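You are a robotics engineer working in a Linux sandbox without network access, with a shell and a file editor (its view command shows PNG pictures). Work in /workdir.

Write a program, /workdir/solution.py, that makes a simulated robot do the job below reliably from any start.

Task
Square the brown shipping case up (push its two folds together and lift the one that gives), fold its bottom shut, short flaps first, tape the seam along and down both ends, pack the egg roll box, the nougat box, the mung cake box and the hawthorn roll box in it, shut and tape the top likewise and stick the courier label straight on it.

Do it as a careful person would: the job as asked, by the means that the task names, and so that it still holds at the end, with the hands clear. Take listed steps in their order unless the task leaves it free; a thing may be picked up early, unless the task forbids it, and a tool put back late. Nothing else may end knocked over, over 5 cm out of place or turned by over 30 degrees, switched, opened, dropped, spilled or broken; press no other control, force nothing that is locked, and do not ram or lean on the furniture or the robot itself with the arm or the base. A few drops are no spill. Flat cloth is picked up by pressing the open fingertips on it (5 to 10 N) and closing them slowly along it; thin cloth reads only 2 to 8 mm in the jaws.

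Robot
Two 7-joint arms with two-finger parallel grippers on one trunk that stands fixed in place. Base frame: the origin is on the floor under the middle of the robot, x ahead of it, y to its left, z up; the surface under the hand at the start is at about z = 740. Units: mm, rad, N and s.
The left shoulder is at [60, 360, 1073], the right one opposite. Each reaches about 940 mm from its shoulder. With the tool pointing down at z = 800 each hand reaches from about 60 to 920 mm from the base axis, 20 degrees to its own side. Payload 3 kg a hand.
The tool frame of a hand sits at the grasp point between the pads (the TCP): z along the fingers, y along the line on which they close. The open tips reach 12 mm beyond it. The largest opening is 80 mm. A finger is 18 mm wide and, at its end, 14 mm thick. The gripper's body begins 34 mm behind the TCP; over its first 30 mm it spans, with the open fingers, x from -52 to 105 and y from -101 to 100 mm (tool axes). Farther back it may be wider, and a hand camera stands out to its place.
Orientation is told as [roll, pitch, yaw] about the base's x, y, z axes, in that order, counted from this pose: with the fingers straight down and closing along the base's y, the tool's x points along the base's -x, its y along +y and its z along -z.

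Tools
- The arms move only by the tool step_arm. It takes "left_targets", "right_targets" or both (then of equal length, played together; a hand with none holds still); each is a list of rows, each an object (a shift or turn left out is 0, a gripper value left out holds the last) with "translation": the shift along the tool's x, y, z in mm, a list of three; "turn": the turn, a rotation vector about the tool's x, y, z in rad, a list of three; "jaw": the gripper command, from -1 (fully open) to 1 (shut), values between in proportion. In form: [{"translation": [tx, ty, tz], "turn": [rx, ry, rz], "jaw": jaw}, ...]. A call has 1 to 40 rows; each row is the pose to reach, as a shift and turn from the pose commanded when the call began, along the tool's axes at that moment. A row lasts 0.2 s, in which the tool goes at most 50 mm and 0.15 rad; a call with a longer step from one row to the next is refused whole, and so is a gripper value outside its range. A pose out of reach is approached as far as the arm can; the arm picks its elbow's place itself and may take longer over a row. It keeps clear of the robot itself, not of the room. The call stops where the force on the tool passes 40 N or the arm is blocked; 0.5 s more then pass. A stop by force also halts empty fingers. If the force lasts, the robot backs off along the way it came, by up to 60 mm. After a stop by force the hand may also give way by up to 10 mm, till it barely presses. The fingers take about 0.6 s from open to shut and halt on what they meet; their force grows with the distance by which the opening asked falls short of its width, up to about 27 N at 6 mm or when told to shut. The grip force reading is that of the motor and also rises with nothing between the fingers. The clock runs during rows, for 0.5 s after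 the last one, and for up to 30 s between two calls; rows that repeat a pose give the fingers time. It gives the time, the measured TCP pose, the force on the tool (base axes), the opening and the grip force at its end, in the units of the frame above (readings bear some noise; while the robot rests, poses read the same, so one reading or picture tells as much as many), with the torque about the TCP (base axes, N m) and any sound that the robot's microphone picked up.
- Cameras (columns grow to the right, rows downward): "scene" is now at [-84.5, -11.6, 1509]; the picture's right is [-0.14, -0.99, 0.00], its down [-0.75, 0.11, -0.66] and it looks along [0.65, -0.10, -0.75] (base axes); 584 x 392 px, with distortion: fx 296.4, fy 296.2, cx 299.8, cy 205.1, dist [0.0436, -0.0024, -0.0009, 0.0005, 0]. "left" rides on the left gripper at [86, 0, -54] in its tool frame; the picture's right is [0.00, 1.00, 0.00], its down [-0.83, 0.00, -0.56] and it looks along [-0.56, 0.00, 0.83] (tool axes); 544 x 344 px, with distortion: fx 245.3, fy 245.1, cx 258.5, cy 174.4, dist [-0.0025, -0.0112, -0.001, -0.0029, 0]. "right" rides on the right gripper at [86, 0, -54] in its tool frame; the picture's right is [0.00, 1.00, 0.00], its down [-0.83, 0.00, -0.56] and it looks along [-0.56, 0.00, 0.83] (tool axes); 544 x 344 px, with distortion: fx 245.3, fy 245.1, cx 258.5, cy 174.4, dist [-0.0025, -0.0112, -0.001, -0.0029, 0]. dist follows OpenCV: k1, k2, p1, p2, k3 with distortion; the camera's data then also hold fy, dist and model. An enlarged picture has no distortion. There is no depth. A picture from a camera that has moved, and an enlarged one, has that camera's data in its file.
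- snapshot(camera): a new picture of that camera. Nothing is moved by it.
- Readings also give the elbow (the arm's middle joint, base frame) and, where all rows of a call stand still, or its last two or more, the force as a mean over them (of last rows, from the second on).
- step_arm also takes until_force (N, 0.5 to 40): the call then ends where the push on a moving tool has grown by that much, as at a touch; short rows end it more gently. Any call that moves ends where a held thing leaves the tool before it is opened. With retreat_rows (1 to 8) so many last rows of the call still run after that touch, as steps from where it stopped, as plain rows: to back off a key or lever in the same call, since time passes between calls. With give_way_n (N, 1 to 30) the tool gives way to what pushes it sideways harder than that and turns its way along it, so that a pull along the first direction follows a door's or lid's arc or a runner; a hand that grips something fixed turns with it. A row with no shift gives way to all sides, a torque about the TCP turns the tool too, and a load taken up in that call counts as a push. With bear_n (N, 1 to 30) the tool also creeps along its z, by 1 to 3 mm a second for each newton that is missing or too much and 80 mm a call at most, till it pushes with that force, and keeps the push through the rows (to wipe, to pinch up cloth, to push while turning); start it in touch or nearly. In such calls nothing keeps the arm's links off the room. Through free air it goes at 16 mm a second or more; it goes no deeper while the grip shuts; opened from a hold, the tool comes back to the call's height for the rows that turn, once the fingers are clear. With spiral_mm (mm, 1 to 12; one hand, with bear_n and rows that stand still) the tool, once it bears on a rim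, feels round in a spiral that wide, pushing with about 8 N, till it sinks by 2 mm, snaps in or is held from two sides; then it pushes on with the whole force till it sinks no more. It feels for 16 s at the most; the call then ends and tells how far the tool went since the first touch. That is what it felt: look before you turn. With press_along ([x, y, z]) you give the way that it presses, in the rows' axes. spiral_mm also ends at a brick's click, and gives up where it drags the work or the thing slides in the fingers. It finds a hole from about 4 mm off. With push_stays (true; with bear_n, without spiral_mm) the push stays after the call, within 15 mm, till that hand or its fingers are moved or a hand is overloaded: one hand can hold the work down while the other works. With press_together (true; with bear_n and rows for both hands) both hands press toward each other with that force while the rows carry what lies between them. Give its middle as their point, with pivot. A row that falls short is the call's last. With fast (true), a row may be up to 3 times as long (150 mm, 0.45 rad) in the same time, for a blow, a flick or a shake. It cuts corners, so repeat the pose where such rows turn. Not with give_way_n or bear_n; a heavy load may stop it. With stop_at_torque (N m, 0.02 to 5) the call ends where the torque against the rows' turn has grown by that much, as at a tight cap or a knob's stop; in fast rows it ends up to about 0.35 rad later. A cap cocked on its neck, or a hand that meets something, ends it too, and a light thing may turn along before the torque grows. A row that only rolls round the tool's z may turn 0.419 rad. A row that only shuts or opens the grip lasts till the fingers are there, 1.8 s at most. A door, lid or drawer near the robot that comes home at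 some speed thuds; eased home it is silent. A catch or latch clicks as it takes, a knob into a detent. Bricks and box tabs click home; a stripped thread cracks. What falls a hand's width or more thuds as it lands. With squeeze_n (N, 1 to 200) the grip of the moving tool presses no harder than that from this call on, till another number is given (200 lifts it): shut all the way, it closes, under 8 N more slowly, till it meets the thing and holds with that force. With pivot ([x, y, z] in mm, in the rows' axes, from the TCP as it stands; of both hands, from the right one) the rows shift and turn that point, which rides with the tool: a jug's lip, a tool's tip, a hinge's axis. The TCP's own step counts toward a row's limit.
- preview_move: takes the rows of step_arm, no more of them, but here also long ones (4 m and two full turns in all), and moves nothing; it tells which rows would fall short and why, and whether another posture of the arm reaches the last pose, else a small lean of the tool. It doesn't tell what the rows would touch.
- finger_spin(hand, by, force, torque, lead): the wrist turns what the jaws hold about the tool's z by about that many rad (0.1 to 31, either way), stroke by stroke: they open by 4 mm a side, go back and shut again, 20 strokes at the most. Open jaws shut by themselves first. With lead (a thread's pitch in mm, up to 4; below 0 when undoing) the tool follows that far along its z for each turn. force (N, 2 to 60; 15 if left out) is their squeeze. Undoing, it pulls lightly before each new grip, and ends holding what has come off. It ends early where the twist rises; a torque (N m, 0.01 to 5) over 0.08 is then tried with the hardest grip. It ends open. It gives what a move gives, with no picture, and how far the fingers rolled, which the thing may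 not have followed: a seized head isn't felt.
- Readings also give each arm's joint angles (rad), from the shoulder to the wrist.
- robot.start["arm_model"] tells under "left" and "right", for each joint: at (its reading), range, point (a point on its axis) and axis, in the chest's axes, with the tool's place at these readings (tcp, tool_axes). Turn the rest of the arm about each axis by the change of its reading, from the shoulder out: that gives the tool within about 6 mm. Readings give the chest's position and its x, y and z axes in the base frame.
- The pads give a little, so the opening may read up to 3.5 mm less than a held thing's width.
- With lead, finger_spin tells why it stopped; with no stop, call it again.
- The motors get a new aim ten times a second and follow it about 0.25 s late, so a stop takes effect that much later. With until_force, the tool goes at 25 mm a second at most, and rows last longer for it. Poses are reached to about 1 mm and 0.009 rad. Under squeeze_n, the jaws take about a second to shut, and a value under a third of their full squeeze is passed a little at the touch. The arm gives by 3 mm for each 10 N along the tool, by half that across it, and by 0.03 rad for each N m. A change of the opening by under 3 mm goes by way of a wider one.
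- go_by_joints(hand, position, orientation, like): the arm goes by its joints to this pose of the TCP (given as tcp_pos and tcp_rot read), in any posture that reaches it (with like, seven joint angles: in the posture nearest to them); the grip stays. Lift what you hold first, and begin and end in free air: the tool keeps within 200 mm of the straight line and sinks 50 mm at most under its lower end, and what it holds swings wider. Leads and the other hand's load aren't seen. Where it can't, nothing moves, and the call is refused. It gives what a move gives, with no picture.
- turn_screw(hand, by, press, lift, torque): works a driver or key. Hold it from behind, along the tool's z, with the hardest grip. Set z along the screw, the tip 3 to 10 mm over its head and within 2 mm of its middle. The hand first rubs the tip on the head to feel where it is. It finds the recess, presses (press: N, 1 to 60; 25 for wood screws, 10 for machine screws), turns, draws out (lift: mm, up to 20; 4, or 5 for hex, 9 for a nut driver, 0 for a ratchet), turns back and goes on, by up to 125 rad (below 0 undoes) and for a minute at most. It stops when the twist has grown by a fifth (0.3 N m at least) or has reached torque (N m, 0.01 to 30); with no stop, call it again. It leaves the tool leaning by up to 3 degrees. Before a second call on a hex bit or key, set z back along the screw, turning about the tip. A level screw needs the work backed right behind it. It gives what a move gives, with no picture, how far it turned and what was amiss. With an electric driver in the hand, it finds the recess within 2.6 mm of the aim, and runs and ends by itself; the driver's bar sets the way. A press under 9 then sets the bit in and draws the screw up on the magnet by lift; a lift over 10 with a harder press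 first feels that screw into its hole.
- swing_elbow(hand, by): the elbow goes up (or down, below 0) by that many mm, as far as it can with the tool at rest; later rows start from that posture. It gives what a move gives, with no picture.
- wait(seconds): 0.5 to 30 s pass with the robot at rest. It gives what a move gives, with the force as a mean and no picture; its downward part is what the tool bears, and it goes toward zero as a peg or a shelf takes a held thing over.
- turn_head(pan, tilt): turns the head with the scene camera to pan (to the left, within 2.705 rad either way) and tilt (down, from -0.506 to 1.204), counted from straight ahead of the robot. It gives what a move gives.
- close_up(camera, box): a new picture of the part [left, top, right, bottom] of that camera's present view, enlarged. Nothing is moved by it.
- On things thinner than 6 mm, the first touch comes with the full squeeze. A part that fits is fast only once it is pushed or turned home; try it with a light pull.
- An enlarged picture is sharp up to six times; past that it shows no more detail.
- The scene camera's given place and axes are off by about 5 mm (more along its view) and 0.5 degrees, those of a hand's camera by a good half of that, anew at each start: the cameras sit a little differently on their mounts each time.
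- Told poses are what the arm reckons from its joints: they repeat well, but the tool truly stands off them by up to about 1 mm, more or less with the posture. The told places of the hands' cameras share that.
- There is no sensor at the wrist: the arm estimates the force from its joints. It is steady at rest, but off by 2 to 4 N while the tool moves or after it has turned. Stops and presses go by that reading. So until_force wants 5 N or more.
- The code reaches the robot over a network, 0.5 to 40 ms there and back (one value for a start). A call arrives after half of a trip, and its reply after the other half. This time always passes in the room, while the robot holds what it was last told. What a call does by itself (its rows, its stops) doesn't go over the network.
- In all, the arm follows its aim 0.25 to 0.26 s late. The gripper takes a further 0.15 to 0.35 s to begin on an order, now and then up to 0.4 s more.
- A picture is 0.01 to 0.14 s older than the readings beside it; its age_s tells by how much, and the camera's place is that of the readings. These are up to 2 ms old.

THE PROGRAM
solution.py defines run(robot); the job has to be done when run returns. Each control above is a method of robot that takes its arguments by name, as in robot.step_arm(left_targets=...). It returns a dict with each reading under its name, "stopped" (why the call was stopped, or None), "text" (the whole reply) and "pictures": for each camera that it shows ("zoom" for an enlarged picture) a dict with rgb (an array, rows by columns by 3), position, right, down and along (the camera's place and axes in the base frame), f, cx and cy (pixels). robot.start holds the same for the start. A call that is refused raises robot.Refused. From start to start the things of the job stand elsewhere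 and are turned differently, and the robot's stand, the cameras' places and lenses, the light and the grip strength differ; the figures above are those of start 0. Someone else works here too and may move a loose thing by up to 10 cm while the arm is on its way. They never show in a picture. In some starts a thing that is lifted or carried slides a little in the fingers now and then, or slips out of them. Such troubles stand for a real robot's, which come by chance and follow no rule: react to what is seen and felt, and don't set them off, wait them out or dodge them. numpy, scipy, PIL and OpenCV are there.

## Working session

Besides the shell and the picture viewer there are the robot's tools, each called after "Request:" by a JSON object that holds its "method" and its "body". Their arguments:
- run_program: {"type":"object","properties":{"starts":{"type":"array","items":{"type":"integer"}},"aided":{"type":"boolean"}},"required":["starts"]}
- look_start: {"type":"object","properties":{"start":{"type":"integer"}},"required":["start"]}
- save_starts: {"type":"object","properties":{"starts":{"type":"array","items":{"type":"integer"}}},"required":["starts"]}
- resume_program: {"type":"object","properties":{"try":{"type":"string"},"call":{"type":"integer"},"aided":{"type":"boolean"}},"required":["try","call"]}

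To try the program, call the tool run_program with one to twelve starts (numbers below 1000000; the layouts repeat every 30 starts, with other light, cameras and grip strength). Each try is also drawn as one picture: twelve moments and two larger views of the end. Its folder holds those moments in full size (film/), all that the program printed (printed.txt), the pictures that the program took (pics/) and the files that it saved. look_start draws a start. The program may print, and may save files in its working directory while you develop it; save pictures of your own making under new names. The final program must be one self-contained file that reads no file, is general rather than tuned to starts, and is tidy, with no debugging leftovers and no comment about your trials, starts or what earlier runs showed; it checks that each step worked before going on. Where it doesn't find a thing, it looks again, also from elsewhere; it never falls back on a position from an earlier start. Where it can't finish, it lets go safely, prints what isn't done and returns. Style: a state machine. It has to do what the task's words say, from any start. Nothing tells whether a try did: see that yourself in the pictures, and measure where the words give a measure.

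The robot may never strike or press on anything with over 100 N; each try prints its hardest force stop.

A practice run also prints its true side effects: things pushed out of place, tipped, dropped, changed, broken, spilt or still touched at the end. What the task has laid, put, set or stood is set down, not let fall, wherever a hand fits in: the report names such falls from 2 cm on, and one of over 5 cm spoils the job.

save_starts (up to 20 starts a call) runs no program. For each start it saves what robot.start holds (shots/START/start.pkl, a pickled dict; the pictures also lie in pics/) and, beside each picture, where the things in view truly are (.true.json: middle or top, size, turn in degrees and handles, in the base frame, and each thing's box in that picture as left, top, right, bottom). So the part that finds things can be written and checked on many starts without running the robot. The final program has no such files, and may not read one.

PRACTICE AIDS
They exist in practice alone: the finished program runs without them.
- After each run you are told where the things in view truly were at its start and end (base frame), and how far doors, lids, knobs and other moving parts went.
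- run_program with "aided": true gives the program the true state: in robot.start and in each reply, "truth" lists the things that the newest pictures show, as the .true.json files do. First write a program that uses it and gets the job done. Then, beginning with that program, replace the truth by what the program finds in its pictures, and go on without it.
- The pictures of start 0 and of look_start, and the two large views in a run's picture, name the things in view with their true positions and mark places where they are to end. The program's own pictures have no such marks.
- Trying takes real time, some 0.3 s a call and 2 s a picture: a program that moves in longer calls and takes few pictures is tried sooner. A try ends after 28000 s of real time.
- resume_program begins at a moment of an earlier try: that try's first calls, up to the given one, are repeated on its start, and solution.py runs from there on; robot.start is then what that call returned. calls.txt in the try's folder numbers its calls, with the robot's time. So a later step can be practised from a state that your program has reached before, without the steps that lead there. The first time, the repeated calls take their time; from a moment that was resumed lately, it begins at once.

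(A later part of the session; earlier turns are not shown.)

View /tmp/m.png

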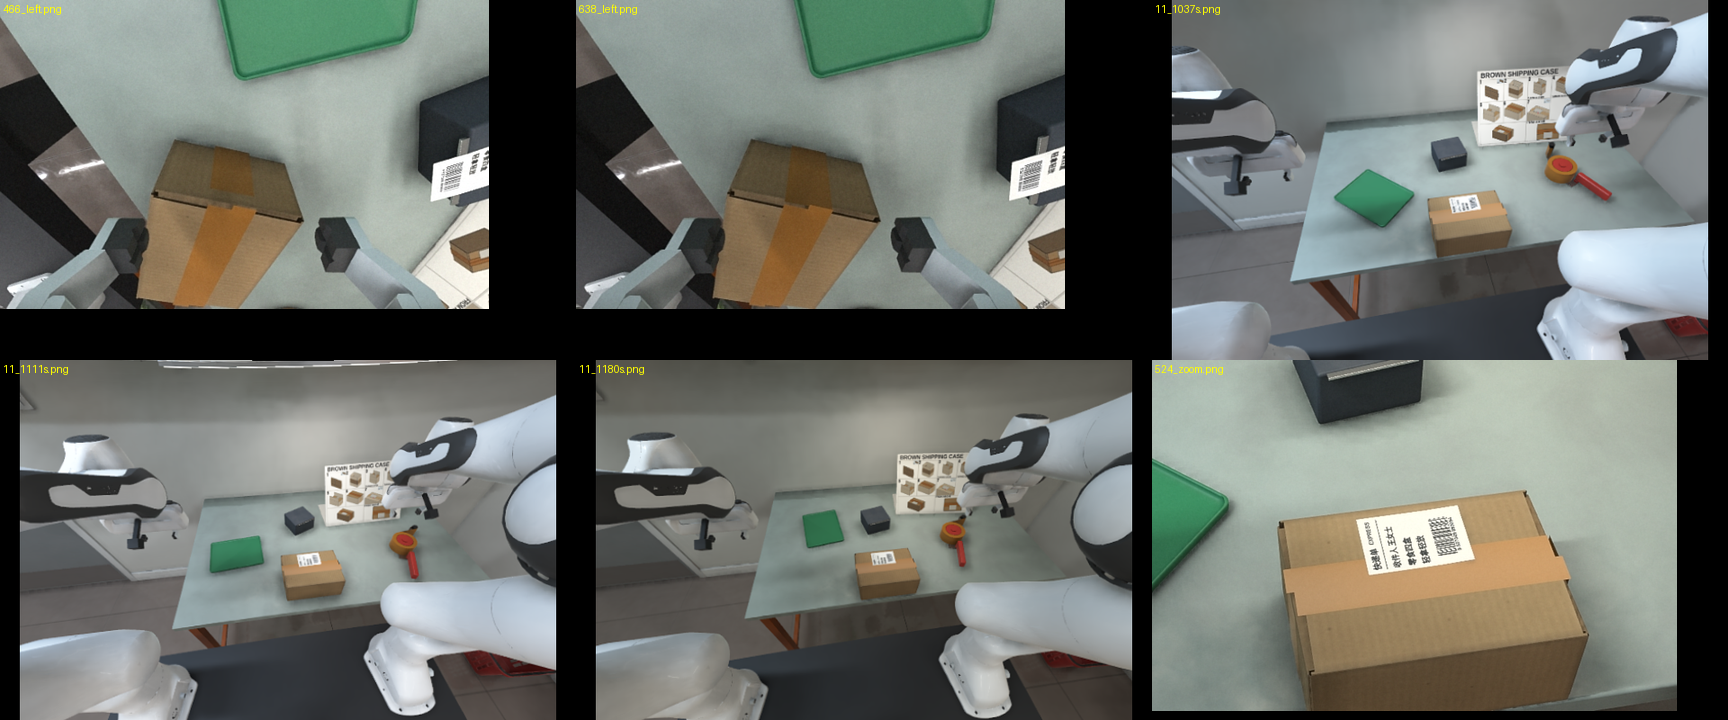

